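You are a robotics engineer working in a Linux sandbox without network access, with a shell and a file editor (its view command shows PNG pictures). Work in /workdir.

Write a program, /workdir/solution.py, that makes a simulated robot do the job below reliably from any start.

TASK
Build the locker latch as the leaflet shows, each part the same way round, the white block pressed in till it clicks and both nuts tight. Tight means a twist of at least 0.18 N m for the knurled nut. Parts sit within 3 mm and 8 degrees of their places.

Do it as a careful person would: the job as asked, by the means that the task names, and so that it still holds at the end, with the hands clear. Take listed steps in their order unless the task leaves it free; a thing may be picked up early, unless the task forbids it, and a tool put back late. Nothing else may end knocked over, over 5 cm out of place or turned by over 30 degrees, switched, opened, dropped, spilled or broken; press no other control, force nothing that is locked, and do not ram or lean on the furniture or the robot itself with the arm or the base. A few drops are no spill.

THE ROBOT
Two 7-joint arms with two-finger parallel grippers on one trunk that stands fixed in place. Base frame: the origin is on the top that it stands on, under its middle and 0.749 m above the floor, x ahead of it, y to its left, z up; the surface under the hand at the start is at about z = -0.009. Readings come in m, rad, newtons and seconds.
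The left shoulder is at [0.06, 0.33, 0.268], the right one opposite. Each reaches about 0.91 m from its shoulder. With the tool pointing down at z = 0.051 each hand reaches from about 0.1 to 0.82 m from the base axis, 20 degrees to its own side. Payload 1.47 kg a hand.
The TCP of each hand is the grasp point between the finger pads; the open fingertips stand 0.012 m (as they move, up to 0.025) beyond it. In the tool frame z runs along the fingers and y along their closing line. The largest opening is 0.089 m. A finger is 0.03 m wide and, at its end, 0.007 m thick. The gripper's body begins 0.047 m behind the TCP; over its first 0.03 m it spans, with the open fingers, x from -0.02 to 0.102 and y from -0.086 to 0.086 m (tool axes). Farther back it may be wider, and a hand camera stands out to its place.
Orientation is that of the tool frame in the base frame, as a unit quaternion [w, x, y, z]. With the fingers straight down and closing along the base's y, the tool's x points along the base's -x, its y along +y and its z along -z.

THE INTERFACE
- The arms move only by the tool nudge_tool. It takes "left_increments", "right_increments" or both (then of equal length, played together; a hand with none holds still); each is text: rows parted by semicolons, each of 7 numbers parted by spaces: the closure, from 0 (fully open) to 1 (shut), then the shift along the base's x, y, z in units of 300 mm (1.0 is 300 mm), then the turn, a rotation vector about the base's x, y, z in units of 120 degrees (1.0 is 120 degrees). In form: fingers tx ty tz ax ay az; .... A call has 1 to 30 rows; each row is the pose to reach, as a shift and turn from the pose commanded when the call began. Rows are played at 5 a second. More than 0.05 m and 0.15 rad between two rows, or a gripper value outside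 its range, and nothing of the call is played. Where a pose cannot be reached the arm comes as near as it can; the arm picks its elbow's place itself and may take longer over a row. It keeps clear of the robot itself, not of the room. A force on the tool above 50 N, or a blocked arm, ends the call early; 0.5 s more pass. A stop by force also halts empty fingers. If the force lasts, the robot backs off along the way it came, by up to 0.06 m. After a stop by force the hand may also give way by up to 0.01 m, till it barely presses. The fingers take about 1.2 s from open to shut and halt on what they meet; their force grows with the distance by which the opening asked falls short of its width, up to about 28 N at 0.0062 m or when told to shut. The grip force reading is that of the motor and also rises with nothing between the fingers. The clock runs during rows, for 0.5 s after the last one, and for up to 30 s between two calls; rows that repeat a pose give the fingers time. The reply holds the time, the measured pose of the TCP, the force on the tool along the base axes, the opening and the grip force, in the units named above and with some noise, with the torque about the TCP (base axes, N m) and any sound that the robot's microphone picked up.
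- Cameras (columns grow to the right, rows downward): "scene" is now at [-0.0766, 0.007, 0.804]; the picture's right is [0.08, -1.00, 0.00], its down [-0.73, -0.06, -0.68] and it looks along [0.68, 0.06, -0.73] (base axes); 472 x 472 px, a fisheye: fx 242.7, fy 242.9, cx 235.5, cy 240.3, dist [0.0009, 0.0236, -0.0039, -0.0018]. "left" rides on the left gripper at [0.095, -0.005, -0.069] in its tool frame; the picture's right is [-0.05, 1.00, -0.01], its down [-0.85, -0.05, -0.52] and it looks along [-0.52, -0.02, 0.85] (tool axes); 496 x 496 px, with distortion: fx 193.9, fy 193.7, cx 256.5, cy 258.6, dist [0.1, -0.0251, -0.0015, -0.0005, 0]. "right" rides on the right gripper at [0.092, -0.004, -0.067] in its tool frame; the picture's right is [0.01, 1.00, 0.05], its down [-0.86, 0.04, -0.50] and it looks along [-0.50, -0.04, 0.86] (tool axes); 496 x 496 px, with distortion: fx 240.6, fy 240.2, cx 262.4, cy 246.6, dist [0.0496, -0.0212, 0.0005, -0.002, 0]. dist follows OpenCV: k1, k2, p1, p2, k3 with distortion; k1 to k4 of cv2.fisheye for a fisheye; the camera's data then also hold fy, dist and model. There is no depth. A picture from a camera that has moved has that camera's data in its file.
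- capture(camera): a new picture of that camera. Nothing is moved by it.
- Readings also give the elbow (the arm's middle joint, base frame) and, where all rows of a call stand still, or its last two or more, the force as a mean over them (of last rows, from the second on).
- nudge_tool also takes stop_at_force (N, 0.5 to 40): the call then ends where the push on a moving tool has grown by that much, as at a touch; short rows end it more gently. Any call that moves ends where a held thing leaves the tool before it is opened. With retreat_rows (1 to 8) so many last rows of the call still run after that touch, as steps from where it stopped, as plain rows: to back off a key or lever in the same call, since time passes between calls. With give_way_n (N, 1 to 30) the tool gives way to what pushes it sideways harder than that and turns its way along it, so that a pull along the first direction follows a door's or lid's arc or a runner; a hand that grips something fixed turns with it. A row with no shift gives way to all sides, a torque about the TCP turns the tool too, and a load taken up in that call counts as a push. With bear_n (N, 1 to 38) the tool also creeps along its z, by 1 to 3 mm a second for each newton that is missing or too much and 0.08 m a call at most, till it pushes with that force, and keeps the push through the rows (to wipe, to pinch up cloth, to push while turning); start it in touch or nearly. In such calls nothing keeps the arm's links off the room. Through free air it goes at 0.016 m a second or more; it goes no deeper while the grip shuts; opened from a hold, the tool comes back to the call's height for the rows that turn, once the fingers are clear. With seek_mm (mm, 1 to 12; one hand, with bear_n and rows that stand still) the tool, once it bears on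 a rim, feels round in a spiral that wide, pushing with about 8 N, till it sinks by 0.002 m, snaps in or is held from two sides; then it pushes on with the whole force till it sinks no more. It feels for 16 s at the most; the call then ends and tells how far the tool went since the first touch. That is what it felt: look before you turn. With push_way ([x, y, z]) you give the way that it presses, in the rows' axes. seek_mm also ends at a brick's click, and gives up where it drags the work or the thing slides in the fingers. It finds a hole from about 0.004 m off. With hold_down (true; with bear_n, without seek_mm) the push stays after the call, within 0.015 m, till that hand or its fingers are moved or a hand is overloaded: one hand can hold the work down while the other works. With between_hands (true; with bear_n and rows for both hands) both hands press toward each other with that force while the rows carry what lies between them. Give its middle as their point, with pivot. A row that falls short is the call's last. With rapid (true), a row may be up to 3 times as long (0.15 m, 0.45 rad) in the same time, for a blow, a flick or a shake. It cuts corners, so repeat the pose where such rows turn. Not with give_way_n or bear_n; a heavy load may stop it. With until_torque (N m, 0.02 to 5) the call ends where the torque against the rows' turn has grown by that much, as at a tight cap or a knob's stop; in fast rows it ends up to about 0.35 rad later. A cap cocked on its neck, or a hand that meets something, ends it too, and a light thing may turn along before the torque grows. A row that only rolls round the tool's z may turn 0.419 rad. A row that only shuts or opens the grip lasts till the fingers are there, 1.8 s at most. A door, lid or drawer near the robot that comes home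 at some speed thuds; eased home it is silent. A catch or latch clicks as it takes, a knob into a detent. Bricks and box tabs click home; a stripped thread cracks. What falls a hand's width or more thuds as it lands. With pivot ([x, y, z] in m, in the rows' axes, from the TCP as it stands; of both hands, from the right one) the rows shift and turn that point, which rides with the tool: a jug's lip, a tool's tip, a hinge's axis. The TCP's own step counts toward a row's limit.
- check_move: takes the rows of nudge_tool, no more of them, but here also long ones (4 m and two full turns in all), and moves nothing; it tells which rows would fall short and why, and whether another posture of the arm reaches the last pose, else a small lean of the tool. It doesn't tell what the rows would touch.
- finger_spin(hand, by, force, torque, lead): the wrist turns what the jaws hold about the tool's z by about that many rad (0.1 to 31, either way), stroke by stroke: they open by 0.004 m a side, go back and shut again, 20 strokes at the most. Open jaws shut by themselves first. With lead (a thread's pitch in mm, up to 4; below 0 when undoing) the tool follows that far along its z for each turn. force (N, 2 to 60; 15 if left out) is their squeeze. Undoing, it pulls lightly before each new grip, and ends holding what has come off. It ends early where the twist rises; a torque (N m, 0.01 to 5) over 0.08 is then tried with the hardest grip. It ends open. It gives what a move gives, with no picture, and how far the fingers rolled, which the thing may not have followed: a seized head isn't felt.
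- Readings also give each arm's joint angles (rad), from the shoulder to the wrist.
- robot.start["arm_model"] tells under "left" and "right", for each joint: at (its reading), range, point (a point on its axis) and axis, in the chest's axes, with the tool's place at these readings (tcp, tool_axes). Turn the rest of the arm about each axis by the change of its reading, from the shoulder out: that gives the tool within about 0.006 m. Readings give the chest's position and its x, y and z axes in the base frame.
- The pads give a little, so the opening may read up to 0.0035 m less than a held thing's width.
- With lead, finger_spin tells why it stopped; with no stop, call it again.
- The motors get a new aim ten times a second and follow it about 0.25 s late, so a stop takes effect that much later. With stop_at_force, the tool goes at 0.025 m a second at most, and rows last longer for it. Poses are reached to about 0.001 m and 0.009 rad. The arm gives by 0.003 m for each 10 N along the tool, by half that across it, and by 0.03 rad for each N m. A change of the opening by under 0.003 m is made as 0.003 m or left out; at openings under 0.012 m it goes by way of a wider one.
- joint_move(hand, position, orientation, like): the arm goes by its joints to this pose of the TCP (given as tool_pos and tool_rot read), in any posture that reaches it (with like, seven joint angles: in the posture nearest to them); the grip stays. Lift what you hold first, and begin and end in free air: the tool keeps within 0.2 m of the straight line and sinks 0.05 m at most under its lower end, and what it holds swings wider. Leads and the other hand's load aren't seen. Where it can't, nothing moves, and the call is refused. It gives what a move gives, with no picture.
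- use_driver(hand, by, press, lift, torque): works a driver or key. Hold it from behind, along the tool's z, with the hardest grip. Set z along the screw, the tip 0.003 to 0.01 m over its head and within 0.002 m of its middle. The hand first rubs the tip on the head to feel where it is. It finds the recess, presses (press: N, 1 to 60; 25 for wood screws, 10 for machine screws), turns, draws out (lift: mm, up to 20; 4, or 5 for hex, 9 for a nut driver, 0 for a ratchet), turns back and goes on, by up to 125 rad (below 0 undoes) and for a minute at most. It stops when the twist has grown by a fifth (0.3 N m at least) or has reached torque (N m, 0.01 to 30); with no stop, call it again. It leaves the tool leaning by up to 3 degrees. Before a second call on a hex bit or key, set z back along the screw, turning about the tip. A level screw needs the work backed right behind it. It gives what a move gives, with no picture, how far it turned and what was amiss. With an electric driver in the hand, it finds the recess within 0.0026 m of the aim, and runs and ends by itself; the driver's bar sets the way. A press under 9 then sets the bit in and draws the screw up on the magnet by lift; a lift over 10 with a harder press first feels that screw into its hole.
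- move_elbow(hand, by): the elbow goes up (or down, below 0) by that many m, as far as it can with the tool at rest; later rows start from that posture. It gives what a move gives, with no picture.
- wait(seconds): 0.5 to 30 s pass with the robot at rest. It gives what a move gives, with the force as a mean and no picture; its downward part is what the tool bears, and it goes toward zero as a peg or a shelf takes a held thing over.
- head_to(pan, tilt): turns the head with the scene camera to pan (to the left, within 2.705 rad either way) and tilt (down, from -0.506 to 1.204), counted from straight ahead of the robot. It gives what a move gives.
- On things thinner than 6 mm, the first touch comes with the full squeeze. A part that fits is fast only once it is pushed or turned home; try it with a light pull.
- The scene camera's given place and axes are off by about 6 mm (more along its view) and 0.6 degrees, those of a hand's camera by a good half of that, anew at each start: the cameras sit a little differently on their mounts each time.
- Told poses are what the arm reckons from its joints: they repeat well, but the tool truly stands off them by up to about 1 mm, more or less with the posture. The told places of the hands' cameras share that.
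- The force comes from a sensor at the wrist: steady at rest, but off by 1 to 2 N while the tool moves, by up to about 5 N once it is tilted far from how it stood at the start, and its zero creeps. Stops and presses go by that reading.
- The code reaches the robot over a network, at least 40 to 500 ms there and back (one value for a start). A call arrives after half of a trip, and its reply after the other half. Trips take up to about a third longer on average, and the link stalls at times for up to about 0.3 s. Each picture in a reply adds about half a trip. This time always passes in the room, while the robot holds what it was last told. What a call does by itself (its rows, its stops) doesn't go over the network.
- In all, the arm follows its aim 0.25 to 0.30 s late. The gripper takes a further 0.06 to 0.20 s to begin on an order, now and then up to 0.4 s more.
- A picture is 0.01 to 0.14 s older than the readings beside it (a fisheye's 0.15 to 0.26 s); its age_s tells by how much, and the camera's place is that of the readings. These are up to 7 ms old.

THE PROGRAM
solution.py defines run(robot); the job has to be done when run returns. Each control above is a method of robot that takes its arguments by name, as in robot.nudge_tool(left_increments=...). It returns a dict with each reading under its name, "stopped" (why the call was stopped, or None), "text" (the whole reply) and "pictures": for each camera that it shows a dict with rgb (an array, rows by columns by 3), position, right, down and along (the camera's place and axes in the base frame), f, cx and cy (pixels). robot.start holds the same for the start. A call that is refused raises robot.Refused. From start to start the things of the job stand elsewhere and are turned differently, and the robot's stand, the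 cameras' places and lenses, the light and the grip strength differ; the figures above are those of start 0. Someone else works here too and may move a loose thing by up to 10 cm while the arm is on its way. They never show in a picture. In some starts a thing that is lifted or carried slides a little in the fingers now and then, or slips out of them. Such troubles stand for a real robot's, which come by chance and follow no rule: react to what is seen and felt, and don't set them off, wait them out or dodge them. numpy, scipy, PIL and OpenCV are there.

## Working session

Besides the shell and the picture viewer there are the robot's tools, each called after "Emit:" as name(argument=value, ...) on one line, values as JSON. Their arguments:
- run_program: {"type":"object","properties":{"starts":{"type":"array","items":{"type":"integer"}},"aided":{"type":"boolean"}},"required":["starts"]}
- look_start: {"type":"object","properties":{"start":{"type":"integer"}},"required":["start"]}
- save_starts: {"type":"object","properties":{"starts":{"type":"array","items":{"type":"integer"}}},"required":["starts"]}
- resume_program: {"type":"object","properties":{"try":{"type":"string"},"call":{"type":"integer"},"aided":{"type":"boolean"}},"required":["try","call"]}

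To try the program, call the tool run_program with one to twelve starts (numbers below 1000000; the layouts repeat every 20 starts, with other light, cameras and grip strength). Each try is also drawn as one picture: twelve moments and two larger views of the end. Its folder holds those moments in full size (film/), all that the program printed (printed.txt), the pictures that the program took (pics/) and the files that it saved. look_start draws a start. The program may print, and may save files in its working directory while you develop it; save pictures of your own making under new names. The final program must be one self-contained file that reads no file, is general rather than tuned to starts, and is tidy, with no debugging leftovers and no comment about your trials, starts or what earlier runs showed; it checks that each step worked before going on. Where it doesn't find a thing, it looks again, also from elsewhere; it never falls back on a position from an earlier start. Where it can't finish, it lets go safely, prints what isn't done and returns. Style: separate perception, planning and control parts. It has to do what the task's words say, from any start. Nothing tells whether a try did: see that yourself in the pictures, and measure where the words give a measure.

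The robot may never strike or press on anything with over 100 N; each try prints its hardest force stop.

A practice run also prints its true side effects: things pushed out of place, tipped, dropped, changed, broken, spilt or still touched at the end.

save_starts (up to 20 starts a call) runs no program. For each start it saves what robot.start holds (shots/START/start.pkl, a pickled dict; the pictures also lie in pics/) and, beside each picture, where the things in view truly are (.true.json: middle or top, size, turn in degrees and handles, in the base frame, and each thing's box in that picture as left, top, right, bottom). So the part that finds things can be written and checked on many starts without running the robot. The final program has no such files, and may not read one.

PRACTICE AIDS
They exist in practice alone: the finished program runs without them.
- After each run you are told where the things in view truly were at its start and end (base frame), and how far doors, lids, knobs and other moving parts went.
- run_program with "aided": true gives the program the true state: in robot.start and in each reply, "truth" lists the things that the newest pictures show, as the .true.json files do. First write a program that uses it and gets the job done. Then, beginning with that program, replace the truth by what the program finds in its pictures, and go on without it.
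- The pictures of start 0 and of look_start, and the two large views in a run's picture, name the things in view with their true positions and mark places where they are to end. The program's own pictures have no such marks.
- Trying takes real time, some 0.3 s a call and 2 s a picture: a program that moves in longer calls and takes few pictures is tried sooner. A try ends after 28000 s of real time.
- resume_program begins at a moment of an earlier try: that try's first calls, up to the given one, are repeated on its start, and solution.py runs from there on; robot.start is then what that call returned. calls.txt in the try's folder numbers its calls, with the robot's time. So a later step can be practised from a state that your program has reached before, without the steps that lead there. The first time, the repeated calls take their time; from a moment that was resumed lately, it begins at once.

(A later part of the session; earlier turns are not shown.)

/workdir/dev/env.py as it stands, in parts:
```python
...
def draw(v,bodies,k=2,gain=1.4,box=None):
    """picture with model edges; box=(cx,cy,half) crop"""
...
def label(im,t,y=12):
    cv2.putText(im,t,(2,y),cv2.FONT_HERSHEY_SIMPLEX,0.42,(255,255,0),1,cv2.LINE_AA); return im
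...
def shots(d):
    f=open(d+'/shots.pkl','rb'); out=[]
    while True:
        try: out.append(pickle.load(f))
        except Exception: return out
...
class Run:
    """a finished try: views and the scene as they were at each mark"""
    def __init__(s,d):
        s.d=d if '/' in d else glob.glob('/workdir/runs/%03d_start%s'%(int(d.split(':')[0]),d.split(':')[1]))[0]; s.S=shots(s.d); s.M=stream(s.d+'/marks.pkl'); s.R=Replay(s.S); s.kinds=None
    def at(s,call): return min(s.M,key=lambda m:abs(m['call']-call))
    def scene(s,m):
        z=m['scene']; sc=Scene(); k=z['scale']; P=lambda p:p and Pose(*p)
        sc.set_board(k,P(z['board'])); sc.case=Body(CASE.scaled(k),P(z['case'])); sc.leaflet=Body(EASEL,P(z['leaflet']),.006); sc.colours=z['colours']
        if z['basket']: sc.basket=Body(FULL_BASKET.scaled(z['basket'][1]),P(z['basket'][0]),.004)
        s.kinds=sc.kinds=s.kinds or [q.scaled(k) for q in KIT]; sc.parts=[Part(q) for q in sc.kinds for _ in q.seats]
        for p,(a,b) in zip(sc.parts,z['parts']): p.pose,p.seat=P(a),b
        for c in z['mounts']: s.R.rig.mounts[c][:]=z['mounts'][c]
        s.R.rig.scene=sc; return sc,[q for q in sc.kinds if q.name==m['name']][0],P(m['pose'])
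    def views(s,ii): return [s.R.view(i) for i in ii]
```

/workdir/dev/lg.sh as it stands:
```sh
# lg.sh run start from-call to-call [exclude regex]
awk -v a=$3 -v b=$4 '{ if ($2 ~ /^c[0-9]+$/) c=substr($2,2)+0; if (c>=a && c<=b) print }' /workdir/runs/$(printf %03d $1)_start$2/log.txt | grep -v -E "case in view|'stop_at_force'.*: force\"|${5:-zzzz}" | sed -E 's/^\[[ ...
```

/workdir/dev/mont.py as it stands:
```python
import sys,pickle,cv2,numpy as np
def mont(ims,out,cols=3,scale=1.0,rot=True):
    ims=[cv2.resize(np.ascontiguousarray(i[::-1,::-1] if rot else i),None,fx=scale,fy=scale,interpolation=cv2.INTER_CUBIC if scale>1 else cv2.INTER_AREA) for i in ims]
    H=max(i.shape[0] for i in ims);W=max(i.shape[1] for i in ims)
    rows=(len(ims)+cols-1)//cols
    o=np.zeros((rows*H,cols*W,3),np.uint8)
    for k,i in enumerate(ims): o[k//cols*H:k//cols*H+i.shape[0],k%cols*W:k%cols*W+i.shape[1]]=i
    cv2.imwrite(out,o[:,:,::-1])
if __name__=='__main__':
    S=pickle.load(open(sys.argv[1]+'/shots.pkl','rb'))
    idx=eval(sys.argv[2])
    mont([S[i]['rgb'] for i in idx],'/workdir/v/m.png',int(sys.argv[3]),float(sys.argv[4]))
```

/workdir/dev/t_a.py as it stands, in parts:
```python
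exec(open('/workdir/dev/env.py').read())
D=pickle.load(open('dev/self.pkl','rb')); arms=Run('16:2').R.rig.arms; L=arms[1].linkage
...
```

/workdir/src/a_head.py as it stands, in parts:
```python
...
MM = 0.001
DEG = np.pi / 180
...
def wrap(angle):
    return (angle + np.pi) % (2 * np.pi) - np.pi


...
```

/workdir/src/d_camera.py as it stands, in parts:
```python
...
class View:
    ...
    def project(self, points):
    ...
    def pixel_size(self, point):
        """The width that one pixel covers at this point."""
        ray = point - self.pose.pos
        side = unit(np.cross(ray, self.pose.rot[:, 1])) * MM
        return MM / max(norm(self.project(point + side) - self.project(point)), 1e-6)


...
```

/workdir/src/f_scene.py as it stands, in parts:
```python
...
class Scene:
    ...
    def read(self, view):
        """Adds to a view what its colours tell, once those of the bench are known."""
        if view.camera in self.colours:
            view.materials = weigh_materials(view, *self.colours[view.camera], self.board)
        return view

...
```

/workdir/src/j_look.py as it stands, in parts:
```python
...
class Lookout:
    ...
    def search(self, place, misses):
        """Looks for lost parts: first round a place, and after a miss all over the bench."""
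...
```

Emit:
run_program(starts=[0,3,4,5,7,8,12,13], aided=true)

```text
start 0: the program ran to its end; ended at 2703 s after 1527 calls; force stops 0; side effects: none; picture: runs/020_start0/film.png
truly, at the start (base frame, m): brass bush middle [0.204, 0.284, 0.0], turned 74.0 degrees; brass bush middle [0.285, 0.428, 0.011], turned -47.0 degrees; latch claw middle [0.1, 0.043, -0.003], turned 131.0 degrees; latch pawl middle [0.403, 0.462, 0.008], turned 176.0 degrees; solenoid middle [0.475, 0.337, 0.012], turned 82.0 degrees; door sensor middle [0.497, 0.277, 0.01], turned -97.0 degrees; door ejector middle [0.212, 0.345, -0.002], turned 89.0 degrees; relay circuit middle [0.525, 0.452, 0.011], turned -5.0 degrees; spacer middle [0.227, 0.027, 0.013], turned 116.0 degrees; latch cover middle [0.346, -0.104, 0.02], turned 79.0 degrees; terminal block middle [0.047, 0.08, -0.003], turned 94.0 degrees; knurled nut middle [0.114, -0.09, -0.002], turned 55.0 degrees; knurled nut middle [0.235, -0.143, 0.009], turned 81.0 degrees; red t-shirt middle [0.512, 0.599, 0.027], its own corners (two of the hem, then the upper outer ends) [[0.448, 0.621, -0.004], [0.506, 0.6, -0.004], [0.525, 0.503, -0.002], [0.471, 0.673, -0.005]], the middle of its top edge [0.606, 0.552, -0.004], 19% lying open; leaflet middle [0.602, 0.055, 0.123], turned -103.0 degrees; returns basket middle [0.519, 0.589, 0.021], turned -103.0 degrees
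truly, at the end (base frame, m): brass bush middle [0.321, 0.155, 0.018], turned 164.0 degrees; brass bush middle [0.292, 0.166, 0.02], turned -46.0 degrees; latch claw middle [0.294, 0.172, 0.02], turned -106.0 degrees; latch pawl middle [0.306, 0.12, 0.015], turned -108.0 degrees; solenoid middle [0.3, 0.074, 0.017], turned -103.0 degrees; door sensor middle [0.34, 0.158, 0.019], turned -104.0 degrees; door ejector middle [0.265, 0.116, 0.017], turned -104.0 degrees; relay circuit middle [0.344, 0.102, 0.018], turned -103.0 degrees; spacer middle [0.37, 0.186, 0.024], turned 119.0 degrees; spacer middle [0.229, 0.026, 0.013], turned 116.0 degrees; latch cover middle [0.348, -0.105, 0.02], turned 79.0 degrees; terminal block middle [0.333, 0.056, 0.016], turned 78.0 degrees; knurled nut middle [0.114, -0.09, -0.002], turned 55.0 degrees; knurled nut middle [0.237, -0.144, 0.009], turned 81.0 degrees; red t-shirt middle [0.512, 0.599, 0.027], its own corners (two of the hem, then the upper outer ends) [[0.448, 0.621, -0.004], [0.506, 0.6, -0.004], [0.525, 0.503, -0.002], [0.471, 0.673, -0.005]], the middle of its top edge [0.606, 0.552, -0.004], 19% lying open; returns basket middle [0.519, 0.589, 0.021], turned -103.0 degrees
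Stopped: the spacer couldn't be built in.

start 3: the program ran to its end; ended at 1711 s after 1263 calls; force stops 1, the hardest at 50 N; side effects: none; picture: runs/020_start3/film.png
truly, at the start (base frame, m): brass bush middle [0.212, 0.249, 0.0], turned 55.0 degrees; brass bush middle [0.289, 0.123, 0.011], turned -39.0 degrees; latch claw middle [0.366, 0.137, 0.008], turned -115.0 degrees; latch pawl middle [0.373, 0.312, 0.008], turned 48.0 degrees; solenoid middle [0.497, 0.272, 0.012], turned 28.0 degrees; door sensor middle [0.521, 0.171, 0.01], turned -131.0 degrees; door ejector middle [0.293, 0.309, 0.01], turned -16.0 degrees; relay circuit middle [0.503, 0.334, 0.011], turned 127.0 degrees; spacer middle [0.319, -0.382, 0.002], turned 119.0 degrees; latch cover middle [0.382, -0.218, 0.021], turned -8.0 degrees; terminal block middle [0.124, -0.107, -0.003], turned 40.0 degrees; knurled nut middle [0.202, -0.344, 0.01], turned 89.0 degrees; knurled nut middle [0.289, -0.304, 0.01], turned 71.0 degrees; latch case middle [0.337, 0.008, 0.022], turned -97.0 degrees; latch kit board middle [0.37, 0.003, 0.0], turned -97.0 degrees; leaflet middle [0.639, 0.002, 0.123], turned -99.0 degrees
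truly, at the end (base frame, m): brass bush middle [0.319, 0.004, 0.024], turned 107.0 degrees; latch claw middle [0.316, 0.05, 0.015], turned -98.0 degrees; latch pawl middle [0.321, -0.002, 0.017], turned -73.0 degrees; solenoid middle [0.332, -0.047, 0.016], turned -97.0 degrees; door sensor middle [0.363, 0.043, 0.014], turned -98.0 degrees; door ejector middle [0.293, -0.009, 0.014], turned -97.0 degrees; relay circuit middle [0.374, -0.013, 0.015], turned -97.0 degrees; spacer middle [0.39, 0.075, 0.017], turned 111.0 degrees; spacer middle [0.284, -0.059, 0.017], turned 42.0 degrees; latch cover middle [0.379, -0.217, 0.021], turned -8.0 degrees; terminal block middle [0.367, -0.061, 0.015], turned -97.0 degrees; knurled nut middle [0.203, -0.344, 0.01], turned 89.0 degrees; knurled nut middle [0.289, -0.304, 0.01], turned 71.0 degrees; red t-shirt middle [0.492, 0.5, 0.027], its own corners (two of the hem, then the upper outer ends) [[0.426, 0.515, -0.004], [0.486, 0.501, -0.004], [0.514, 0.406, -0.002], [0.444, 0.569, -0.004]], the middle of its top edge [0.591, 0.463, -0.004], 19% lying open
Stopped: the latch cover couldn't be built in.

start 4: the program ran to its end; ended at 911 s after 371 calls; force stops 0; side effects: none; picture: runs/020_start4/film.png
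truly, at the start (base frame, m): brass bush middle [0.212, 0.22, 0.012], turned -149.0 degrees; brass bush middle [0.263, 0.122, 0.012], turned 89.0 degrees; latch claw middle [0.42, 0.093, 0.009], turned -120.0 degrees; latch pawl middle [0.414, 0.318, 0.009], turned 90.0 degrees; solenoid middle [0.455, -0.112, 0.013], turned 136.0 degrees; door sensor middle [0.441, 0.172, 0.011], turned -103.0 degrees; door ejector middle [0.153, 0.162, 0.0], turned 5.0 degrees; relay circuit middle [0.399, 0.233, 0.012], turned -158.0 degrees; spacer middle [0.495, -0.006, 0.014], turned -110.0 degrees; spacer middle [0.295, -0.37, 0.014], turned -160.0 degrees; latch cover middle [0.443, -0.243, 0.022], turned 86.0 degrees; terminal block middle [0.338, -0.203, 0.01], turned -76.0 degrees; knurled nut middle [0.212, -0.245, -0.001], turned -155.0 degrees; knurled nut middle [0.336, -0.326, 0.011], turned 83.0 degrees; leaflet middle [0.629, -0.008, 0.124], turned -86.0 degrees; latch case middle [0.33, -0.025, 0.023], turned -84.0 degrees
truly, at the end (base frame, m): brass bush middle [0.212, 0.22, 0.012], turned -149.0 degrees; brass bush middle [0.263, 0.122, 0.012], turned 89.0 degrees; latch claw middle [0.42, 0.093, 0.009], turned -120.0 degrees; latch pawl middle [0.414, 0.318, 0.009], turned 90.0 degrees; solenoid middle [0.455, -0.112, 0.013], turned 136.0 degrees; door sensor middle [0.348, 0.015, 0.015], turned -83.0 degrees; door ejector middle [0.153, 0.162, 0.0], turned 5.0 degrees; relay circuit middle [0.37, -0.036, 0.016], turned -84.0 degrees; spacer middle [0.295, -0.37, 0.014], turned -160.0 degrees; latch cover middle [0.443, -0.243, 0.022], turned 86.0 degrees; knurled nut middle [0.212, -0.245, -0.001], turned -155.0 degrees; red t-shirt middle [0.365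, 0.49, 0.028], its own corners (two of the hem, then the upper outer ends) [[0.298, 0.489, -0.003], [0.359, 0.489, -0.003], [0.409, 0.404, -0.003], [0.302, 0.546, -0.003]], the middle of its top edge [0.47, 0.478, -0.003], 19% lying open; returns basket middle [0.375, 0.483, 0.024], turned -84.0 degrees
Stopped: the door ejector couldn't be built in.

start 5: the program ran to its end; ended at 996 s after 333 calls; force stops 0; side effects: none; picture: runs/020_start5/film.png
truly, at the start (base frame, m): brass bush middle [0.306, 0.486, 0.016], turned -78.0 degrees; brass bush middle [0.291, 0.435, 0.016], turned -11.0 degrees; latch claw middle [0.46, 0.269, 0.013], turned 119.0 degrees; latch pawl middle [0.399, 0.337, 0.013], turned 116.0 degrees; solenoid middle [0.362, 0.265, 0.016], turned 53.0 degrees; door sensor middle [0.369, 0.461, 0.015], turned 18.0 degrees; door ejector middle [0.191, 0.366, 0.003], turned -75.0 degrees; relay circuit middle [0.496, 0.39, 0.016], turned -126.0 degrees; latch cover middle [0.353, -0.112, 0.025], turned 82.0 degrees; terminal block middle [0.151, -0.223, 0.013], turned -160.0 degrees; knurled nut middle [0.113, -0.199, 0.007], turned -13.0 degrees; knurled nut middle [0.231, -0.176, 0.014], turned -2.0 degrees; leaflet middle [0.596, 0.04, 0.128], turned -105.0 degrees; latch case middle [0.308, 0.115, 0.026], turned -103.0 degrees; latch kit board middle [0.341, 0.107, 0.005], turned -103.0 degrees; red t-shirt middle [0.512, 0.589, 0.033], its own corners (two of the hem, then the upper outer ends) [[0.448, 0.611, 0.001], [0.506, 0.591, 0.002], [0.525, 0.494, 0.004], [0.471, 0.663, 0.001]], the middle of its top edge [0.606, 0.543, 0.002], 19% lying open
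truly, at the end (base frame, m): latch claw middle [0.46, 0.269, 0.013], turned 119.0 degrees; latch pawl middle [0.399, 0.337, 0.013], turned 116.0 degrees; solenoid middle [0.362, 0.265, 0.016], turned 53.0 degrees; door sensor middle [0.338, 0.147, 0.018], turned -103.0 degrees; door ejector middle [0.191, 0.366, 0.003], turned -75.0 degrees; relay circuit middle [0.342, 0.092, 0.02], turned -103.0 degrees; latch cover middle [0.353, -0.112, 0.025], turned 82.0 degrees; terminal block middle [0.151, -0.223, 0.013], turned -160.0 degrees; knurled nut middle [0.113, -0.199, 0.007], turned -13.0 degrees; knurled nut middle [0.231, -0.176, 0.014], turned -2.0 degrees; red t-shirt middle [0.512, 0.589, 0.033], its own corners (two of the hem, then the upper outer ends) [[0.448, 0.611, 0.001], [0.506, 0.591, 0.002], [0.525, 0.494, 0.004], [0.471, 0.663, 0.001]], the middle of its top edge [0.606, 0.543, 0.002], 19% lying open; returns basket middle [0.519, 0.579, 0.03], turned -103.0 degrees
Stopped: the terminal block couldn't be built in.

start 7: the program ran to its end; ended at 1600 s after 656 calls; force stops 0; side effects: none; picture: runs/020_start7/film.png
truly, at the start (base frame, m): brass bush middle [0.238, 0.284, 0.014], turned 63.0 degrees; latch claw middle [0.412, 0.205, 0.011], turned -4.0 degrees; latch pawl middle [0.305, 0.292, 0.011], turned -99.0 degrees; solenoid middle [0.446, 0.12, 0.015], turned -168.0 degrees; door sensor middle [0.341, 0.349, 0.013], turned -40.0 degrees; door ejector middle [0.127, 0.214, 0.001], turned -122.0 degrees; relay circuit middle [0.417, 0.32, 0.014], turned 125.0 degrees; spacer middle [0.49, -0.183, 0.016], turned -14.0 degrees; latch cover middle [0.404, -0.21, 0.023], turned 89.0 degrees; terminal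 block middle [0.335, 0.145, 0.011], turned -68.0 degrees; knurled nut middle [0.299, -0.326, 0.012], turned 65.0 degrees; latch kit board middle [0.344, -0.006, 0.003], turned -87.0 degrees; latch case middle [0.311, -0.008, 0.025], turned -87.0 degrees; leaflet middle [0.604, 0.073, 0.126], turned -86.0 degrees; red t-shirt middle [0.371, 0.505, 0.03], its own corners (two of the hem, then the upper outer ends) [[0.303, 0.507, -0.001], [0.365, 0.504, -0.001], [0.411, 0.417, 0.003], [0.311, 0.564, -0.001]], the middle of its top edge [0.475, 0.487, -0.001], 18% lying open; returns basket middle [0.38, 0.497, 0.025], turned -87.0 degrees
truly, at the end (base frame, m): brass bush middle [0.179, 0.205, 0.003], turned -45.0 degrees; brass bush middle [0.238, 0.284, 0.014], turned 63.0 degrees; latch claw middle [0.412, 0.205, 0.011], turned -4.0 degrees; latch pawl middle [0.305, 0.292, 0.011], turned -99.0 degrees; solenoid middle [0.446, 0.12, 0.015], turned -168.0 degrees; door ejector middle [0.343, 0.347, 0.011], turned -108.0 degrees; relay circuit middle [0.35, -0.021, 0.018], turned -86.0 degrees; spacer middle [0.232, -0.4, 0.0], turned -176.0 degrees; latch cover middle [0.404, -0.21, 0.023], turned 89.0 degrees; knurled nut middle [0.238, -0.197, 0.012], turned 108.0 degrees; red t-shirt middle [0.371, 0.505, 0.03], its own corners (two of the hem, then the upper outer ends) [[0.303, 0.507, -0.001], [0.365, 0.504, -0.001], [0.411, 0.417, 0.003], [0.311, 0.564, -0.001]], the middle of its top edge [0.475, 0.487, -0.001], 18% lying open; returns basket middle [0.38, 0.497, 0.025], turned -87.0 degrees
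Stopped: the door ejector couldn't be built in.

start 8: the program ran to its end; ended at 1934 s after 1313 calls; force stops 0; side effects: none; picture: runs/020_start8/film.png
truly, at the start (base frame, m): latch claw middle [0.414, 0.083, 0.014], turned 151.0 degrees; latch pawl middle [0.204, -0.061, 0.014], turned 50.0 degrees; solenoid middle [0.355, 0.23, 0.018], turned 47.0 degrees; door sensor middle [0.354, 0.176, 0.016], turned 142.0 degrees; door ejector middle [0.166, 0.179, 0.016], turned -169.0 degrees; relay circuit middle [0.251, 0.131, 0.017], turned -97.0 degrees; spacer middle [0.349, -0.401, 0.019], turned 57.0 degrees; latch cover middle [0.453, -0.314, 0.026], turned 108.0 degrees; terminal block middle [0.286, -0.399, 0.014], turned -147.0 degrees; knurled nut middle [0.47, -0.473, 0.015], turned 65.0 degrees; knurled nut middle [0.386, -0.436, 0.015], turned -175.0 degrees; leaflet middle [0.617, -0.08, 0.129], turned -79.0 degrees; latch kit board middle [0.359, -0.128, 0.006], turned -77.0 degrees; latch case middle [0.326, -0.135, 0.028], turned -77.0 degrees
truly, at the end (base frame, m): brass bush middle [0.327, -0.133, 0.021], turned -46.0 degrees; brass bush middle [0.293, -0.107, 0.021], turned 154.0 degrees; latch claw middle [0.292, -0.102, 0.021], turned -77.0 degrees; latch pawl middle [0.325, -0.142, 0.021], turned -77.0 degrees; solenoid middle [0.341, -0.186, 0.022], turned -77.0 degrees; door sensor middle [0.339, -0.092, 0.02], turned -77.0 degrees; door ejector middle [0.291, -0.164, 0.02], turned -78.0 degrees; relay circuit middle [0.368, -0.141, 0.021], turned -77.0 degrees; spacer middle [0.299, -0.216, 0.023], turned 50.0 degrees; spacer middle [0.354, -0.054, 0.023], turned -39.0 degrees; latch cover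 middle [0.327, -0.134, 0.045], turned 103.0 degrees; terminal block middle [0.378, -0.188, 0.021], turned -77.0 degrees; knurled nut middle [0.354, -0.054, 0.045], turned -1.0 degrees; red t-shirt middle [0.302, 0.381, 0.034], its own corners (two of the hem, then the upper outer ends) [[0.235, 0.372, 0.002], [0.296, 0.379, 0.003], [0.356, 0.301, 0.006], [0.233, 0.429, 0.002]], the middle of its top edge [0.407, 0.38, 0.002], 18% lying open; returns basket middle [0.313, 0.375, 0.031], turned -77.0 degrees

start 12: the program ran to its end; ended at 508 s after 366 calls; force stops 0; side effects: none; picture: runs/020_start12/film.png
truly, at the start (base frame, m): brass bush middle [0.23, 0.111, 0.013], turned -1.0 degrees; latch claw middle [0.444, 0.306, 0.01], turned -176.0 degrees; latch pawl middle [0.242, 0.339, 0.01], turned 138.0 degrees; solenoid middle [0.311, 0.328, 0.013], turned -52.0 degrees; door sensor middle [0.397, 0.215, 0.012], turned 161.0 degrees; relay circuit middle [0.361, 0.291, 0.013], turned -28.0 degrees; spacer middle [0.236, -0.026, 0.015], turned 172.0 degrees; spacer middle [0.297, -0.315, 0.015], turned 100.0 degrees; latch cover middle [0.437, -0.205, 0.022], turned 106.0 degrees; terminal block middle [0.131, -0.266, -0.001], turned 139.0 degrees; knurled nut middle [0.269, -0.257, 0.011], turned -143.0 degrees; knurled nut middle [0.348, -0.225, 0.011], turned -93.0 degrees; leaflet middle [0.618, 0.045, 0.125], turned -80.0 degrees; latch kit board middle [0.352, 0.001, 0.002], turned -80.0 degrees; latch case middle [0.319, -0.005, 0.024], turned -80.0 degrees; red t-shirt middle [0.324, 0.511, 0.029], its own corners (two of the hem, then the upper outer ends) [[0.256, 0.507, -0.002], [0.317, 0.51, -0.002], [0.372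, 0.428, -0.001], [0.257, 0.563, -0.003]], the middle of its top edge [0.428, 0.505, -0.002], 19% lying open
truly, at the end (base frame, m): brass bush middle [0.16, 0.146, 0.002], turned 79.0 degrees; brass bush middle [0.23, 0.111, 0.013], turned -1.0 degrees; latch claw middle [0.444, 0.306, 0.01], turned -176.0 degrees; latch pawl middle [0.242, 0.339, 0.01], turned 138.0 degrees; solenoid middle [0.311, 0.328, 0.013], turned -52.0 degrees; door sensor middle [0.334, 0.037, 0.015], turned -81.0 degrees; door ejector middle [0.183, 0.261, 0.012], turned -39.0 degrees; relay circuit middle [0.359, -0.013, 0.017], turned -81.0 degrees; spacer middle [0.236, -0.026, 0.015], turned 172.0 degrees; latch cover middle [0.437, -0.205, 0.022], turned 106.0 degrees; terminal block middle [0.131, -0.266, -0.001], turned 139.0 degrees; red t-shirt middle [0.324, 0.511, 0.029], its own corners (two of the hem, then the upper outer ends) [[0.256, 0.507, -0.002], [0.317, 0.51, -0.002], [0.372, 0.428, -0.001], [0.257, 0.563, -0.003]], the middle of its top edge [0.428, 0.505, -0.002], 19% lying open; returns basket middle [0.334, 0.505, 0.023], turned -80.0 degrees
Stopped: no terminal block is to be found.

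start 13: the program ran to its end; ended at 1791 s after 847 calls; force stops 0; side effects: none; picture: runs/020_start13/film.png
truly, at the start (base frame, m): brass bush middle [0.304, 0.342, 0.011], turned 146.0 degrees; brass bush middle [0.255, 0.355, 0.011], turned 90.0 degrees; latch claw middle [0.499, 0.364, 0.008], turned -161.0 degrees; latch pawl middle [0.353, 0.459, 0.008], turned 39.0 degrees; solenoid middle [0.41, 0.275, 0.012], turned -39.0 degrees; door sensor middle [0.394, 0.446, 0.01], turned -50.0 degrees; door ejector middle [0.293, 0.279, 0.01], turned 15.0 degrees; relay circuit middle [0.482, 0.47, 0.011], turned -180.0 degrees; latch cover middle [0.319, -0.112, 0.02], turned 76.0 degrees; terminal block middle [0.152, -0.186, 0.008], turned 148.0 degrees; knurled nut middle [0.239, -0.209, 0.009], turned -178.0 degrees; knurled nut middle [0.213, -0.134, 0.009], turned -119.0 degrees; leaflet middle [0.59, 0.023, 0.123], turned -103.0 degrees; latch kit board middle [0.346, 0.129, 0.0], turned -104.0 degrees; latch case middle [0.313, 0.137, 0.022], turned -104.0 degrees; red t-shirt middle [0.522, 0.609, 0.027], its own corners (two of the hem, then the upper outer ends) [[0.458, 0.631, -0.004], [0.516, 0.61, -0.004], [0.534, 0.513, -0.004], [0.482, 0.683, -0.004]], the middle of its top edge [0.616, 0.562, -0.004], 19% lying open
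truly, at the end (base frame, m): brass bush middle [0.295, 0.177, 0.015], turned 114.0 degrees; latch claw middle [0.297, 0.182, 0.015], turned -104.0 degrees; latch pawl middle [0.307, 0.13, 0.015], turned -103.0 degrees; solenoid middle [0.302, 0.083, 0.016], turned -104.0 degrees; door sensor middle [0.344, 0.168, 0.014], turned -104.0 degrees; relay circuit middle [0.348, 0.112, 0.015], turned -104.0 degrees; spacer middle [0.155, -0.238, 0.001], turned -105.0 degrees; spacer middle [0.374, 0.198, 0.017], turned 178.0 degrees; latch cover middle [0.32, -0.112, 0.02], turned 76.0 degrees; terminal block middle [0.336, 0.064, 0.015], turned 77.0 degrees; knurled nut middle [0.239, -0.209, 0.009], turned -178.0 degrees; knurled nut middle [0.214, -0.134, 0.009], turned -119.0 degrees; red t-shirt middle [0.522, 0.609, 0.027], its own corners (two of the hem, then the upper outer ends) [[0.458, 0.631, -0.004], [0.516, 0.61, -0.004], [0.534, 0.513, -0.004], [0.482, 0.683, -0.004]], the middle of its top edge [0.616, 0.562, -0.004], 19% lying open
Stopped: the spacer couldn't be built in.
```

```bash
cd /workdir; cat > dev/sm.sh <<'E'
# sm.sh run start [regex]: the main events
W=${W:-130} bash /workdir/dev/lg.sh $1 $2 ${A:-0} ${B:-99999} | grep -E "${3:-transfer|SETBACK|no view|Error|way back|refused|miss}" | cut -d' ' -f1,3- | sed -E 's/(latch|door|brass|knurled) //; s/ (block|circuit)//; s/transfer/T/; s/-0\. /0 /g; s/\. / /g; s/\.\]/]/g'
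E
for s in 4 5 7; do echo == $s; bash dev/sm.sh 20 $s; done; echo == 13; A=600 bash dev/sm.sh 20 13;  echo == 8; bash dev/sm.sh 20 8 "SETB|proof|pressed|spin"
```

```text
== 4
c114 T sensor seat right 0.6417 26.82 [0 0 31.45] [0 0 -1] [0 0 -1]
c147 T relay seat right 0.7906 15.14 [-1.92 0 32.31] [0 0 -1] [0 0 -1]
c180 T terminal free left 3.918 21.08 [0 -23.29 25.89] [-0.42 0 -0.91] [0.91 0 -0.42]
c231 T terminal seat left 0.8604 12.45 [0 0 32.74] [0 0 -1] [0 0 -1]
c284 T ejector seat right 1.129 11.5 [0 -1.5 31.51] [0 0 -1] [0 0 -1]
c285 way back
c286 SETBACK ejector the right arm has no clear way there
c312 T ejector seat right 1.459 40.33 [0 -4.84 31.6 ] [0 0 -1] [0 0 -1]
c313 way back
c314 SETBACK ejector the right arm has no clear way there
c325 T ejector seat right 1.62 40.33 [0 -4.84 31.6 ] [0 0 -1] [0 0 -1]
c326 way back
c327 SETBACK ejector the right arm has no clear way there
c338 T ejector seat right 2.257 11.5 [0 -1.5 31.51] [0 0 -1] [0 0 -1]
c339 way back
c340 SETBACK ejector the right arm has no clear way there
c351 T ejector seat right 2.329 40.33 [0 -4.84 31.6 ] [0 0 -1] [0 0 -1]
c352 way back
c353 SETBACK ejector the right arm has no clear way there
c364 T ejector seat right 2.621 40.33 [0 -4.84 31.6 ] [0 0 -1] [0 0 -1]
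c365 way back
c366 SETBACK ejector the right arm has no clear way there
== 5
c125 T sensor seat left 1.194 26.47 [0 0 31.44] [0 0 -1] [0 0 -1]
c158 T relay seat left 0.7596 14.94 [-1.89 0 32.25] [0 0 -1] [0 0 -1]
c197 T terminal free left 4.483 20.8 [0 23.4 25.8] [-0.42 0 -0.91] [0.91 0 -0.42]
c203 way back
c204 SETBACK terminal the left arm has no clear way there
c222 T terminal free left 4.474 20.8 [0 -23.4 25.8] [-0.42 0 -0.91] [0.91 0 -0.42]
c228 way back
c229 SETBACK terminal the left arm has no clear way there
c247 T terminal free left 5.476 20.8 [0 23.4 25.8] [-0.42 0 -0.91] [0.91 0 -0.42]
c253 way back
c254 SETBACK terminal the left arm has no clear way there
c272 T terminal free left 5.479 20.8 [0 -23.4 25.8] [-0.42 0 -0.91] [0.91 0 -0.42]
c278 way back
c279 SETBACK terminal the left arm has no clear way there
c297 T terminal free left 6.481 20.8 [0 23.4 25.8] [-0.42 0 -0.91] [0.91 0 -0.42]
c303 way back
c304 SETBACK terminal the left arm has no clear way there
c322 T terminal free left 6.48 20.8 [0 -23.4 25.8] [-0.42 0 -0.91] [0.91 0 -0.42]
c328 way back
c329 SETBACK terminal the left arm has no clear way there
== 7
c122 T sensor seat left 1.647 26.63 [0 0 31.45] [0 0 -1] [0 0 -1]
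c157 T relay seat left 1.085 15.02 [-1.9 0 32.28] [0 0 -1] [0 0 -1]
c192 T terminal free right 2.886 20.92 [0 -20.93 29.41] [0.82 0 -0.57] [-0.57 0 -0.82]
c201 SETBACK terminal it isn't where it was
c240 T terminal free left 4.715 20.92 [0 -23.35 26.93] [-0.5 0 -0.87] [0.87 0 -0.5 ]
c257 SETBACK terminal it slipped out of the fingers
c281 T terminal free right 3.584 20.92 [0 20.93 29.41] [0.82 0 -0.57] [-0.57 0 -0.82]
c312 T terminal seat right 0.7592 20.92 [0 0 31.59] [0 0 -1] [0 0 -1]
c382 T ejector seat right 3.864 11.41 [0 8.3 33.69] [-0.26 0 -0.97] [-0.26 0 -0.97]
c388 way back
c389 SETBACK ejector the right arm has no clear way there
c427 T ejector seat right 4.864 11.41 [0 8.3 33.69] [-0.26 0 -0.97] [-0.26 0 -0.97]
c433 way back
c434 SETBACK ejector the right arm has no clear way there
c465 T ejector seat right 5.863 11.41 [0 8.3 33.69] [-0.26 0 -0.97] [-0.26 0 -0.97]
c472 way back
c473 SETBACK ejector the right arm has no clear way there
c504 T ejector seat right 6.864 11.41 [0 8.3 33.69] [-0.26 0 -0.97] [-0.26 0 -0.97]
c510 way back
c511 SETBACK ejector the right arm has no clear way there
c542 T ejector seat right 7.864 11.41 [0 8.3 33.69] [-0.26 0 -0.97] [-0.26 0 -0.97]
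c548 way back
c549 SETBACK ejector the right arm has no clear way there
c580 T ejector seat left 8.854 11.41 [0 3 31.49] [0 0 -1] [0 0 -1]
c596 refused joint_move it found no way there; nothing moved
c598 refused joint_move it found no way there; nothing moved
c598 way back
c601 refused joint_move it found no way there; nothing moved
c603 refused joint_move it found no way there; nothing moved
c603 way back
c606 refused joint_move it found no way there; nothing moved
c608 refused joint_move it found no way there; nothing moved
c608 way back
c611 refused joint_move it found no way there; nothing moved
c613 refused joint_move it found no way there; nothing moved
c613 way back
c616 refused joint_move it found no way there; nothing moved
c618 refused joint_move it found no way there; nothing moved
c618 way back
c621 refused joint_move it found no way there; nothing moved
c623 refused joint_move it found no way there; nothing moved
c623 way back
c626 refused joint_move it found no way there; nothing moved
c628 refused joint_move it found no way there; nothing moved
c628 way back
c631 refused joint_move it found no way there; nothing moved
c633 SETBACK ejector it slipped out of the fingers
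== 13
c644 T spacer seat right 3.431 13.65 [-3.83 0 32.91] [-0.17 0 -0.98] [-0.17 0 -0.98]
c689 T spacer seat left 3.415 13.65 [5.74 0 32.62] [-0.26 0 -0.97] [-0.26 0 -0.97]
c695 way back
c697 SETBACK spacer the left arm has no clear way there
c718 T spacer seat left 3.382 13.65 [-5.74 0 32.62] [-0.26 0 -0.97] [-0.26 0 -0.97]
c724 way back
c726 SETBACK spacer the left arm has no clear way there
c747 T spacer seat left 4.408 13.65 [5.74 0 32.62] [-0.26 0 -0.97] [-0.26 0 -0.97]
c753 way back
c755 SETBACK spacer the left arm has no clear way there
c776 T spacer seat left 4.421 13.65 [-5.74 0 32.62] [-0.26 0 -0.97] [-0.26 0 -0.97]
c782 way back
c784 SETBACK spacer the left arm has no clear way there
c805 T spacer seat left 5.416 13.65 [5.74 0 32.62] [-0.26 0 -0.97] [-0.26 0 -0.97]
c811 way back
c813 SETBACK spacer the left arm has no clear way there
c834 T spacer seat left 5.416 13.65 [-5.74 0 32.62] [-0.26 0 -0.97] [-0.26 0 -0.97]
c840 way back
c842 SETBACK spacer the left arm has no clear way there
== 8
c164 SETBACK relay it slipped out of the fingers
c324 SETBACK relay it doesn't go in
c481 pressed [0.8 -0.29 -0.84 -4.41 -0.76 1.57] [-2.5 3.8 18.4] [-1.91 2.72 -11.9 ]
c718 pressed [1.18 0.91 -1.18 2.06 -5.27 2.72] [-5.3 -2.5 39.7] [-6.82 -4.59 -17.44]
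c735 pressed [1.98 1.41 -1.18 0.23 -4.47 2.72] [-4.6 -5 40.2] [-6.15 -4.35 -16.9 ]
c810 pressed [1.2 2.15 -0.68 8.01 -16.61 0.89] [-3 -3.7 41.5] [-6.97 -7.31 -15.76]
c837 pressed [8.1 10.75 5.92 1.93 -20.49 -0.94] [-4.1 -5.3 39.1] [-4.7 -3.86 -14.6 ]
c858 pressed [6.7 9.35 5.32 4.57 -19.47 -3.58] [-6.4 -7.7 40.5] [-4 -3.64 -15.2 ]
c876 pressed [4.1 7.65 4.32 -1.96 -14.43 -3.58] [-9.2 -9.8 40.2] [-1.18 -0.66 -12.56]
c899 pressed [3.4 7.65 -2.98 19.67 -34.83 -3.58] [-5.3 -5.6 40.1] [-5.83 -5.24 -14.44]
c919 pressed [6.2 10.05 -3.18 15.78 -28.74 -0.94] [-3.7 -2.5 39.3] [-6.03 -5.5 -14.84]
c1028 SETBACK spacer it doesn't go in
c1124 SETBACK spacer it slipped out of the fingers
c1235 > finger_spin {'hand': 'right', 'by': 25.0, 'force': 15.0, 'torque': 0.25, 'lead': 1.0} {'fingers rolled': 19.373, 'str
c1236 > finger_spin {'hand': 'right', 'by': 25.0, 'force': 15.0, 'torque': 0.25, 'lead': 1.0} {'stopped': 'the twist at the w
c1239 proof -0.5829 0.22 [0.1 0.1 0.2] [(1.0, 0.045)]
c1241 proof -1.165 0.27 [0 0.6 0.1] [(1.0, 0.045)]
c1243 proof -2.316 0.29 [0.5 0.9 0.7] [(0.0, 0.045)]
c1244 proof -3.012 0.19 [0 0.4 0.7] [(0.0, 0.045)]
c1246 proof -4.067 0.26 [0 0.1 1 ] [(-1.0, 0.045)]
c1248 proof -4.632 0.23 [0.4 0.4 0.4] [(-1.0, 0.045)]
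c1250 proof -5.8 0.33 [-0.3 0.3 0.6] [(-1.0, 0.045)]
c1295 > finger_spin {'hand': 'right', 'by': 25.0, 'force': 15.0, 'torque': 0.25, 'lead': 1.0} {'fingers rolled': 16.755, 'str
c1296 > finger_spin {'hand': 'right', 'by': 25.0, 'force': 15.0, 'torque': 0.25, 'lead': 1.0} {'fingers rolled': 15.708, 'str
c1297 > finger_spin {'hand': 'right', 'by': 25.0, 'force': 15.0, 'torque': 0.25, 'lead': 1.0} {'stopped': 'the twist at the w
c1300 proof -0.6622 0.25 [0 -0.3 0 ] [(-119.0, 0.045), (-1.0, 0.045)]
c1302 proof -1.384 0.32 [0.5 0.3 0.2] [(-120.0, 0.045), (-1.0, 0.045)]
```

```bash
cd /workdir && A=716 B=722 W=200 bash dev/sm.sh 20 8 .; A=806 B=822 W=200 bash dev/sm.sh 20 8 .; for x in "8 690 718" "8 780 810"; do set -- $x; W=330 bash dev/lg.sh 20 $x "check_move" | grep -E "bear|rock" | tr -d '[]' | awk '{printf "%s%s:%s ", $3=="rock"?"R":"", $6,$9}'; echo; done; for s in 0 3 13; do echo == $s; bash dev/sm.sh 20 $s "SETB|touch|pressed|check latch" | head -34 | cut -c1-90 | grep -v spacer; done
```

```text
c716 bear [326.4 -132.2 51.4] [-4.4 -3.8 37.3]
c717 bear [326.4 -132.2 51.4] [-4.5 -3.7 37.3]
c718 bear [326.4 -132.2 51.3] [-5.3 -2.5 39.7]
c718 pressed [1.18 0.91 -1.18 2.06 -5.27 2.72] [-5.3 -2.5 39.7] [-6.82 -4.59 -17.44]
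c719 eased [1.28 0.81 -0.88 -1.83 0.8 0.89] [-0.3 -0.4 0.3] True
c720 bear [326.6 -132.2 51.5] [-0.9 -0.5 2.7]
c721 bear [326.8 -132.1 51.5] [-1.8 -0.9 5.9]
c722 bear [327.2 -131.8 51.5] [-2.8 -1.8 8.5]
c806 bear [293.4 -104.6 53.5] [-4.1 -4 38.9]
c807 bear [292.3 -105.3 52.7] [-4 -4.5 38.7]
c808 bear [292.8 -105 51.9] [-2 -2 36.6]
c809 bear [292.8 -105 51.9] [-2.3 -2.6 38.5]
c810 bear [292.9 -104.9 51.8] [-3 -3.7 41.5]
c810 pressed [1.2 2.15 -0.68 8.01 -16.61 0.89] [-3 -3.7 41.5] [-6.97 -7.31 -15.76]
c811 > nudge_tool {} {'stopped': 'stopped in row 2 (right hand): the held thing left the tool; the commanded pose is now the measured one', 'stopped in row 2 (right hand)': 'the held thing left t
c812 eased [8.1 9.85 15.42 8.81 -14.78 0.89] [0 0 -0.3] True
c813 bear [299.5 -96.9 66.7] [-0.3 0.4 -0.2]
c814 bear [299.7 -97.3 65.4] [-0.2 0.2 0.1]
c815 bear [299.4 -97.1 64.4] [-0.4 0.1 0.1]
c816 bear [299.4 -97.3 63.5] [0.1 0 0 ]
c817 bear [299.4 -97.2 61.3] [0 0.3 0.1]
c818 bear [299.4 -97 60.2] [-0.1 0 0 ]
c819 bear [299.3 -97.3 59.2] [-0.3 0.3 0.1]
c820 bear [299.5 -97.1 58.8] [0 0.4 2 ]
c821 bear [299.6 -97.1 58.8] [-1.8 1.4 5.7]
c822 bear [299.8 -96.9 58.7] [-2.6 -1.1 9.4]
57.4:2.8 57.3:5.5 57.5:8.7 57.5:10.1 57.:11.3 55.7:12.5 55.4:13. 53.9:12.8 53.4:12.7 52.1:12.1 51.6:15.2 51.6:18.4 51.4:21.3 51.4:24.2 51.4:25.9 51.4:25.8 51.4:27.8 51.4:30.3 51.4:32.9 51.4:37.3 51.4:37.3 51.3:39.7 
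63.1:3.2 63.1:5.1 63.:8.6 62.7:12.7 62.:15.1 62.:15.9 61.9:18.2 60.8:18.7 61.:20.9 59.6:21.3 59.6:21.2 59.:21.7 56.8:20.7 56.:22.4 55.3:21.5 54.5:22.5 54.4:22.4 54.2:25.1 54.:28.2 54.:27.8 53.8:33.6 53.6:37.2 53.6:36.2 53.5:38.9 52.7:38.7 51.9:36.6 51.9:38.5 51.8:41.5 
== 0
c219 SETBACK terminal it slipped out of the fingers
c295 touch [0.56 -0.1 2.28 -1.24 1.57 1.89] [-0.2 -0.1 0.5]
c305 pressed [0.86 -0.7 0.58 -5.95 -2.15 1.89] [-3.4 4.3 24.8] [-2.43 2.85 -9.36]
c345 SETBACK ejector the right arm has no clear way there
c366 SETBACK ejector the right arm has no clear way there
c495 SETBACK bush it slipped out of the fingers
c615 SETBACK bush it doesn't go in
c703 check pawl 1.196 0.3184 0.8226 [0.54 -0.42 0.17 49.7 -33.05 18.74]
c707 touch [0.01 -0.09 4.9 -1.58 3.67 0.2 ] [-0.2 -0.3 1 ]
c729 pressed [-2.49 2.31 -0.2 -2.05 -20.48 2.04] [-7.2 6.1 41.2] [-6 3.75 -15.02]
c755 pressed [-2.69 2.41 0 -14.13 -27.88 -1.64] [-4.5 3.6 40.6] [-6.82 5.47 -14 ]
c787 pressed [-2.09 2.51 -0.2 -11.71 -48.62 4.67] [-7.5 6.6 39.5] [-6.06 3.96 -14.82]
c820 pressed [-1.49 3.31 -0.4 -21.9 -70.43 9.13] [-5.6 5 39.8] [-7.86 5.69 -17.48]
c863 pressed [-0.59 4.01 -0.4 -20.01 -100.19 8.09] [-3.9 4.1 39.4] [-5.45 3.45 -13.62]
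c898 pressed [1.61 2.11 0.3 -31.28 -109.37 -0.84] [-3.2 3.2 40 ] [-5.63 5.8 -18.3 ]
c947 check claw 0.7951 0.7622 0.304 [1.48 0.09 6.21 69.58 -59.04 77.67]
c956 check claw 0.8668 0.7948 0.3009 [0.58 -0.49 7.25 -35.53 -31 8.82]
c960 touch [-0.19 0.2 17.5 1.69 2.27 0.44] [0 -0.1 0.2]
c1001 pressed [-0.09 -2.5 0.6 23.8 -10.67 0.44] [-2 -4.2 39.6] [-3.9 -9.61 -26.54]
c1028 pressed [0.41 -2.6 0.5 21.81 -10.95 -3.81] [-1.7 -4.7 39.3] [-4.75 -8.82 -25.42]
c1054 pressed [0.51 -2.4 0.6 21.81 -10.95 -5.79] [-2.1 -5.1 40 ] [-4.64 -8.43 -25.34]
== 3
c224 SETBACK terminal the left arm would meet the robot
c244 SETBACK terminal the left arm would meet the robot
c324 touch [-0.23 -0.16 2.24 2.82 -0.18 -1.18] [-0.2 0.3 0.9]
c334 pressed [0.07 -0.06 0.94 -4.51 -3.96 1.65] [-3.5 3.7 18.4] [-1.83 2.18 -10.7 ]
c544 check pawl 1.355 0.4505 0.88 [1.24 -0.41 12.96 9.73 -13.52 3.64]
c548 touch [-0.36 -0.11 13.42 -0.55 2.78 2.76] [-0.1 0.2 0.7]
c585 pressed [0.44 -0.81 1.02 -8.88 -13.3 1.09] [-3.4 4 40.1] [-6.7 7.05 -20.98]
c606 pressed [0.64 -1.01 1.12 -12.77 -15.52 -1.68] [-3.5 4.4 40.2] [-6.17 7.28 -21 ]
c649 check claw 1.33 1.254 0.9003 [0.21 -1.57 13.03 -14.89 11.83 -5.24]
c653 touch [-0.42 -0.1 13.52 -1.66 1.11 1.09] [-0.1 0.2 0.2]
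c689 pressed [-0.42 -0.1 0.72 -16.11 -20.52 2.76] [-4.2 4.6 39.9] [-5.55 6.43 -17.76]
c707 pressed [-0.82 -0.5 0.72 -18.88 -21.07 2.76] [-3.7 4.4 39.8] [-5.66 6.34 -17.48]
c962 SETBACK cover it doesn't go in
c1025 SETBACK cover it doesn't go in
c1089 SETBACK cover it doesn't go in
c1155 SETBACK cover it doesn't go in
c1183 SETBACK cover it slipped out of the fingers
c1254 SETBACK cover it doesn't go in
== 13
c268 touch [0.72 0.88 1.61 -1.24 1.57 -2.55] [-0.1 0.1 0.8]
c279 pressed [1.32 0.48 0.21 -9.1 -4.6 -0.97] [-2.7 3.6 23.6] [-2.73 3.08 -10.92]
c371 SETBACK bush the right arm has no clear way there
c484 check pawl 1.433 0.3792 0.7934 [0.25 -0.58 0.32 -31.24 -10.25 15.05]
c488 touch [0.44 -0.29 1.22 -1.84 -0.79 2.87] [0.3 -0.1 0.4]
c505 pressed [1.44 -1.69 -0.08 -1.32 -7.08 -4.22] [-4.8 3.6 39.2] [-4.94 4.12 -16.58]
c524 pressed [1.54 -2.09 0.02 -5 -8.65 -4.22] [-4.9 3.1 40.5] [-6.45 5.39 -17.1 ]
c543 pressed [1.24 -2.39 0.22 -3.16 -7.88 -3.44] [-4.9 3.5 40.2] [-6.28 4.85 -17.48]
c585 check claw 1.548 1.366 0.9045 [1.43 -1.12 11.7 -15.27 11.09 -10.94]
c589 touch [0.58 -0.48 11.52 4.38 0.9 1.83] [0.2 0.2 0.5]
c615 pressed [0.68 -0.48 0.12 -0.68 -5.62 -0.97] [-4.6 4.6 41.1] [-5.88 3.92 -16.88]
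c631 pressed [0.58 -0.38 0.02 -3.15 -2.47 -0.97] [-5.9 2.7 39.5] [-5.47 3.95 -15.84]
```

```bash
cd /workdir && cat > dev/hist.py <<'E'
"""hist.py run:start name-regex [from to]: true moves of things"""
exec(open('/workdir/dev/env.py').read())
import re
S=shots(glob.glob('/workdir/runs/%03d_start%s'%(int(sys.argv[1].split(':')[0]),sys.argv[1].split(':')[1]))[0]); a,b=(int(x) for x in (sys.argv[3:5] or (0,99999))); seen=[]
for i,p in enumerate(S):
    for t in p['st'].get('truth') or []:
        if re.search(sys.argv[2],t['name']):
            same=[u for u in seen if u['name']==t['name']][-4:]; rnd=re.search('bush|nut|spacer',t['name'])
            if not any(np.abs(np.subtract(u['centre'],t['centre'])).max()<.0015 and abs(u.get('tilt',0)-t.get('tilt',0))<2 and (rnd or abs(wrap((u['yaw']-t['yaw'])*DEG))<2.5*DEG) for u in ([u for u in seen if u['name']==t['name']] if rnd else same[-1:])):
                seen.append(t)
                if a<=p['call']<=b: print(f"c{p['call']} s{i}",p['tag'],t['name'].split()[-1],*np.round(np.array(t['centre'])*1000).astype(int),'y',int(t['yaw']),'t',t.get('tilt'))
E
python3 dev/hist.py 20:3 'pawl|bush|case' 520 980; A=600 B=612 W=160 bash dev/sm.sh 20 3 .; echo; python3 dev/hist.py 20:0 'pawl|bush|case|claw' 280 1100;  A=490 B=703 W=100 bash dev/sm.sh 20 0 "transf|lower.*True|check |SETB"
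```

```text
c541 s111 close pawl 332 1 27 y -97 t 1
c612 s113 close pawl 320 -4 17 y -66 t 90
c630 s118 above bush 316 2 24 y 114 t 90
c646 s119 close bush 315 44 15 y -47 t 0
c721 s122 close case 338 6 22 y -97 t 0
c600 bear [337.9 8.3 46 ] [-3.1 3.4 29.2]
c601 bear [337.9 8.3 46 ] [-3.7 4.2 31.4]
c602 bear [337.8 8.4 46 ] [-2.6 3.2 32.3]
c603 bear [337.8 8.4 46 ] [-4 4.5 37.1]
c604 bear [337.9 8.4 46 ] [-4.1 4.7 37.1]
c605 bear [337.8 8.4 46 ] [-3 3.5 38 ]
c606 bear [337.8 8.4 46 ] [-3.5 4.4 40.2]
c606 pressed [0.64 -1.01 1.12 -12.77 -15.52 -1.68] [-3.5 4.4 40.2] [-6.17 7.28 -21 ]
c607 eased [0.84 -1.21 1.22 2.22 -3.88 1.09] [0 0.1 0.7] True

c530 s104 above bush 309 127 48 y 60 t 1
c540 s105 close bush 308 127 15 y 60 t 0
c583 s115 above bush 289 162 48 y -104 t 1
c590 s116 blocked bush 290 164 15 y -104 t 2
c593 s117 above bush 290 164 45 y -104 t 2
c601 s118 blocked bush 310 132 15 y 99 t 1
c601 s118 blocked bush 290 164 15 y -105 t 0
c604 s119 above bush 309 134 15 y 100 t 1
c604 s119 above bush 289 163 45 y -104 t 0
c613 s120 blocked bush 309 145 15 y 117 t 0
c625 s121 close bush 287 428 11 y -46 t 0
c644 s126 above bush 290 164 49 y -44 t 0
c691 s137 above pawl 301 119 42 y -103 t 0
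c700 s138 close pawl 301 119 13 y -103 t 4
c904 s140 close bush 319 153 13 y 171 t 99
c904 s140 close bush 292 162 15 y -45 t 0
c904 s140 close pawl 300 115 22 y -94 t 36
c904 s140 close case 310 123 22 y -103 t 0
c929 s145 above claw 291 170 41 y -106 t 1
c944 s146 close claw 290 170 23 y -106 t 38
c1063 s151 close bush 319 155 13 y 171 t 99
c1063 s151 close claw 294 169 15 y -105 t 0
c1063 s151 close pawl 306 119 12 y -107 t 0
c495 SETBACK bush it slipped out of the fingers
c510 T bush seat right 2.737 11.44 [-3.39 0 29.44] [-0.17 0 -0.98] [-0.17 0 -0.
c534 lower -2 [-0.28 0.23 0.31 -2.23 -1.58 2.42] [0 -0.2 0.4] True
c543 check bush 1.405 0.6596 0.8606 [0.12 -0.41 0.65 6.55 -10.05 -0.12]
c571 T bush seat left 2.488 11.44 [0 0 28.6] [0 0 -1] [0 0 -1]
c586 lower 2 [0.03 0.89 2.29 2.58 2.88 0.88] [-0.3 0.1 0.5] True
c597 lower -2 [0.04 0.53 2.2 -3.5 -0.11 -4.51] [0.6 0.7 -0.3] True
c608 lower -2 [0.49 0.64 2.08 5.45 -1.4 3.61] [0.1 0.2 0.9] True
c615 SETBACK bush it doesn't go in
c632 T bush seat left 2.303 11.44 [0 0 28.6] [0 0 -1] [0 0 -1]
c648 lower -2 [-0.04 -0.09 0.21 2.88 -0.7 -3.64] [-0.6 0.3 0.9] True
c657 check bush 1.263 0.5118 0.76 [1.25 -0.2 -0.24 -79.9 -59.61 5.61]
c669 check bush 1.318 0.5628 0.7343 [1.23 -0.52 0.97 -1.53 -2.96 -5.46]
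c678 T pawl seat left 1.143 16.97 [22.5 0 26.1] [0 0 -1] [0 0 -1]
c703 check pawl 1.196 0.3184 0.8226 [0.54 -0.42 0.17 49.7 -33.05 18.74]
```

```bash
cd /workdir && cat > dev/pic.py <<'E'
"""pic.py run:start shots x,y,z(mm) half(mm): zoomed shots round a point"""
exec(open('/workdir/dev/env.py').read())
ims=[]; A=sys.argv[1:]; N=int(os.environ.get('N',220))
for d,ss,P,h in zip(A[::4],A[1::4],A[2::4],A[3::4]):
    r=Run(d); r.scene(r.M[-1]); P=np.array(P.split(','),float)*MM
    for v in r.views(list(map(int,ss.split(',')))): ims.append(label(draw(v,[],N,1.5,(*v.project(P[None])[0],float(h)*MM/v.pixel_size(P))),f'{d} s{v.i} {v.tag}'))
mont(ims,'/workdir/v/a.png',min(len(ims),1330//N),1,False)
E
python3 dev/pic.py 20:0 105,115,116,117,118,119,120,126,127,128,138,139 300,145,15 45; A=583 B=603 W=100 bash dev/sm.sh 20 0 "bear|lower|load"
```

```text
c583 load [-0.65 -0.02 -1.88 -0.17 -53.78 0.01] 0.6315 71.64 11.2
c584 lower 23.55 [-0.37 0.29 23.29 2.58 2.88 0.88] [0 -0.5 0 ] False
c585 lower 18.55 [-0.27 0.39 19.19 2.58 2.88 0.88] [0.6 1.5 0.5] False
c586 lower 2 [0.03 0.89 2.29 2.58 2.88 0.88] [-0.3 0.1 0.5] True
c587 bear [290.3 163.9 35.4] [-1.7 0.6 4.1]
c588 bear [290.4 164 35.4] [-2.9 1.5 8.1]
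c589 bear [290.5 163.9 35.3] [-1.8 2.1 10.3]
c593 load [0.2 0.24 -0.23 0.9 22.77 0.4 ] 0.6727 69.06 11.2
c594 lower 23.55 [-0.11 0.2 23.42 6.38 1.3 4 ] [0.4 0.3 -0.5] False
c595 lower 18.55 [0.04 0.71 19.31 -0.67 -0.08 -4.51] [0.3 1.5 -0.3] False
c596 lower 2 [-0.1 0.57 2.2 -2.1 1.32 -4.49] [0.3 3 0.6] False
c597 lower -2 [0.04 0.53 2.2 -3.5 -0.11 -4.51] [0.6 0.7 -0.3] True
c598 bear [290 163.9 35.1] [-1.1 1.1 3.7]
c599 bear [290.1 163.9 35 ] [-2.7 2.1 7.8]
c600 bear [290.1 164.2 34.8] [-1.5 3.3 10 ]
```

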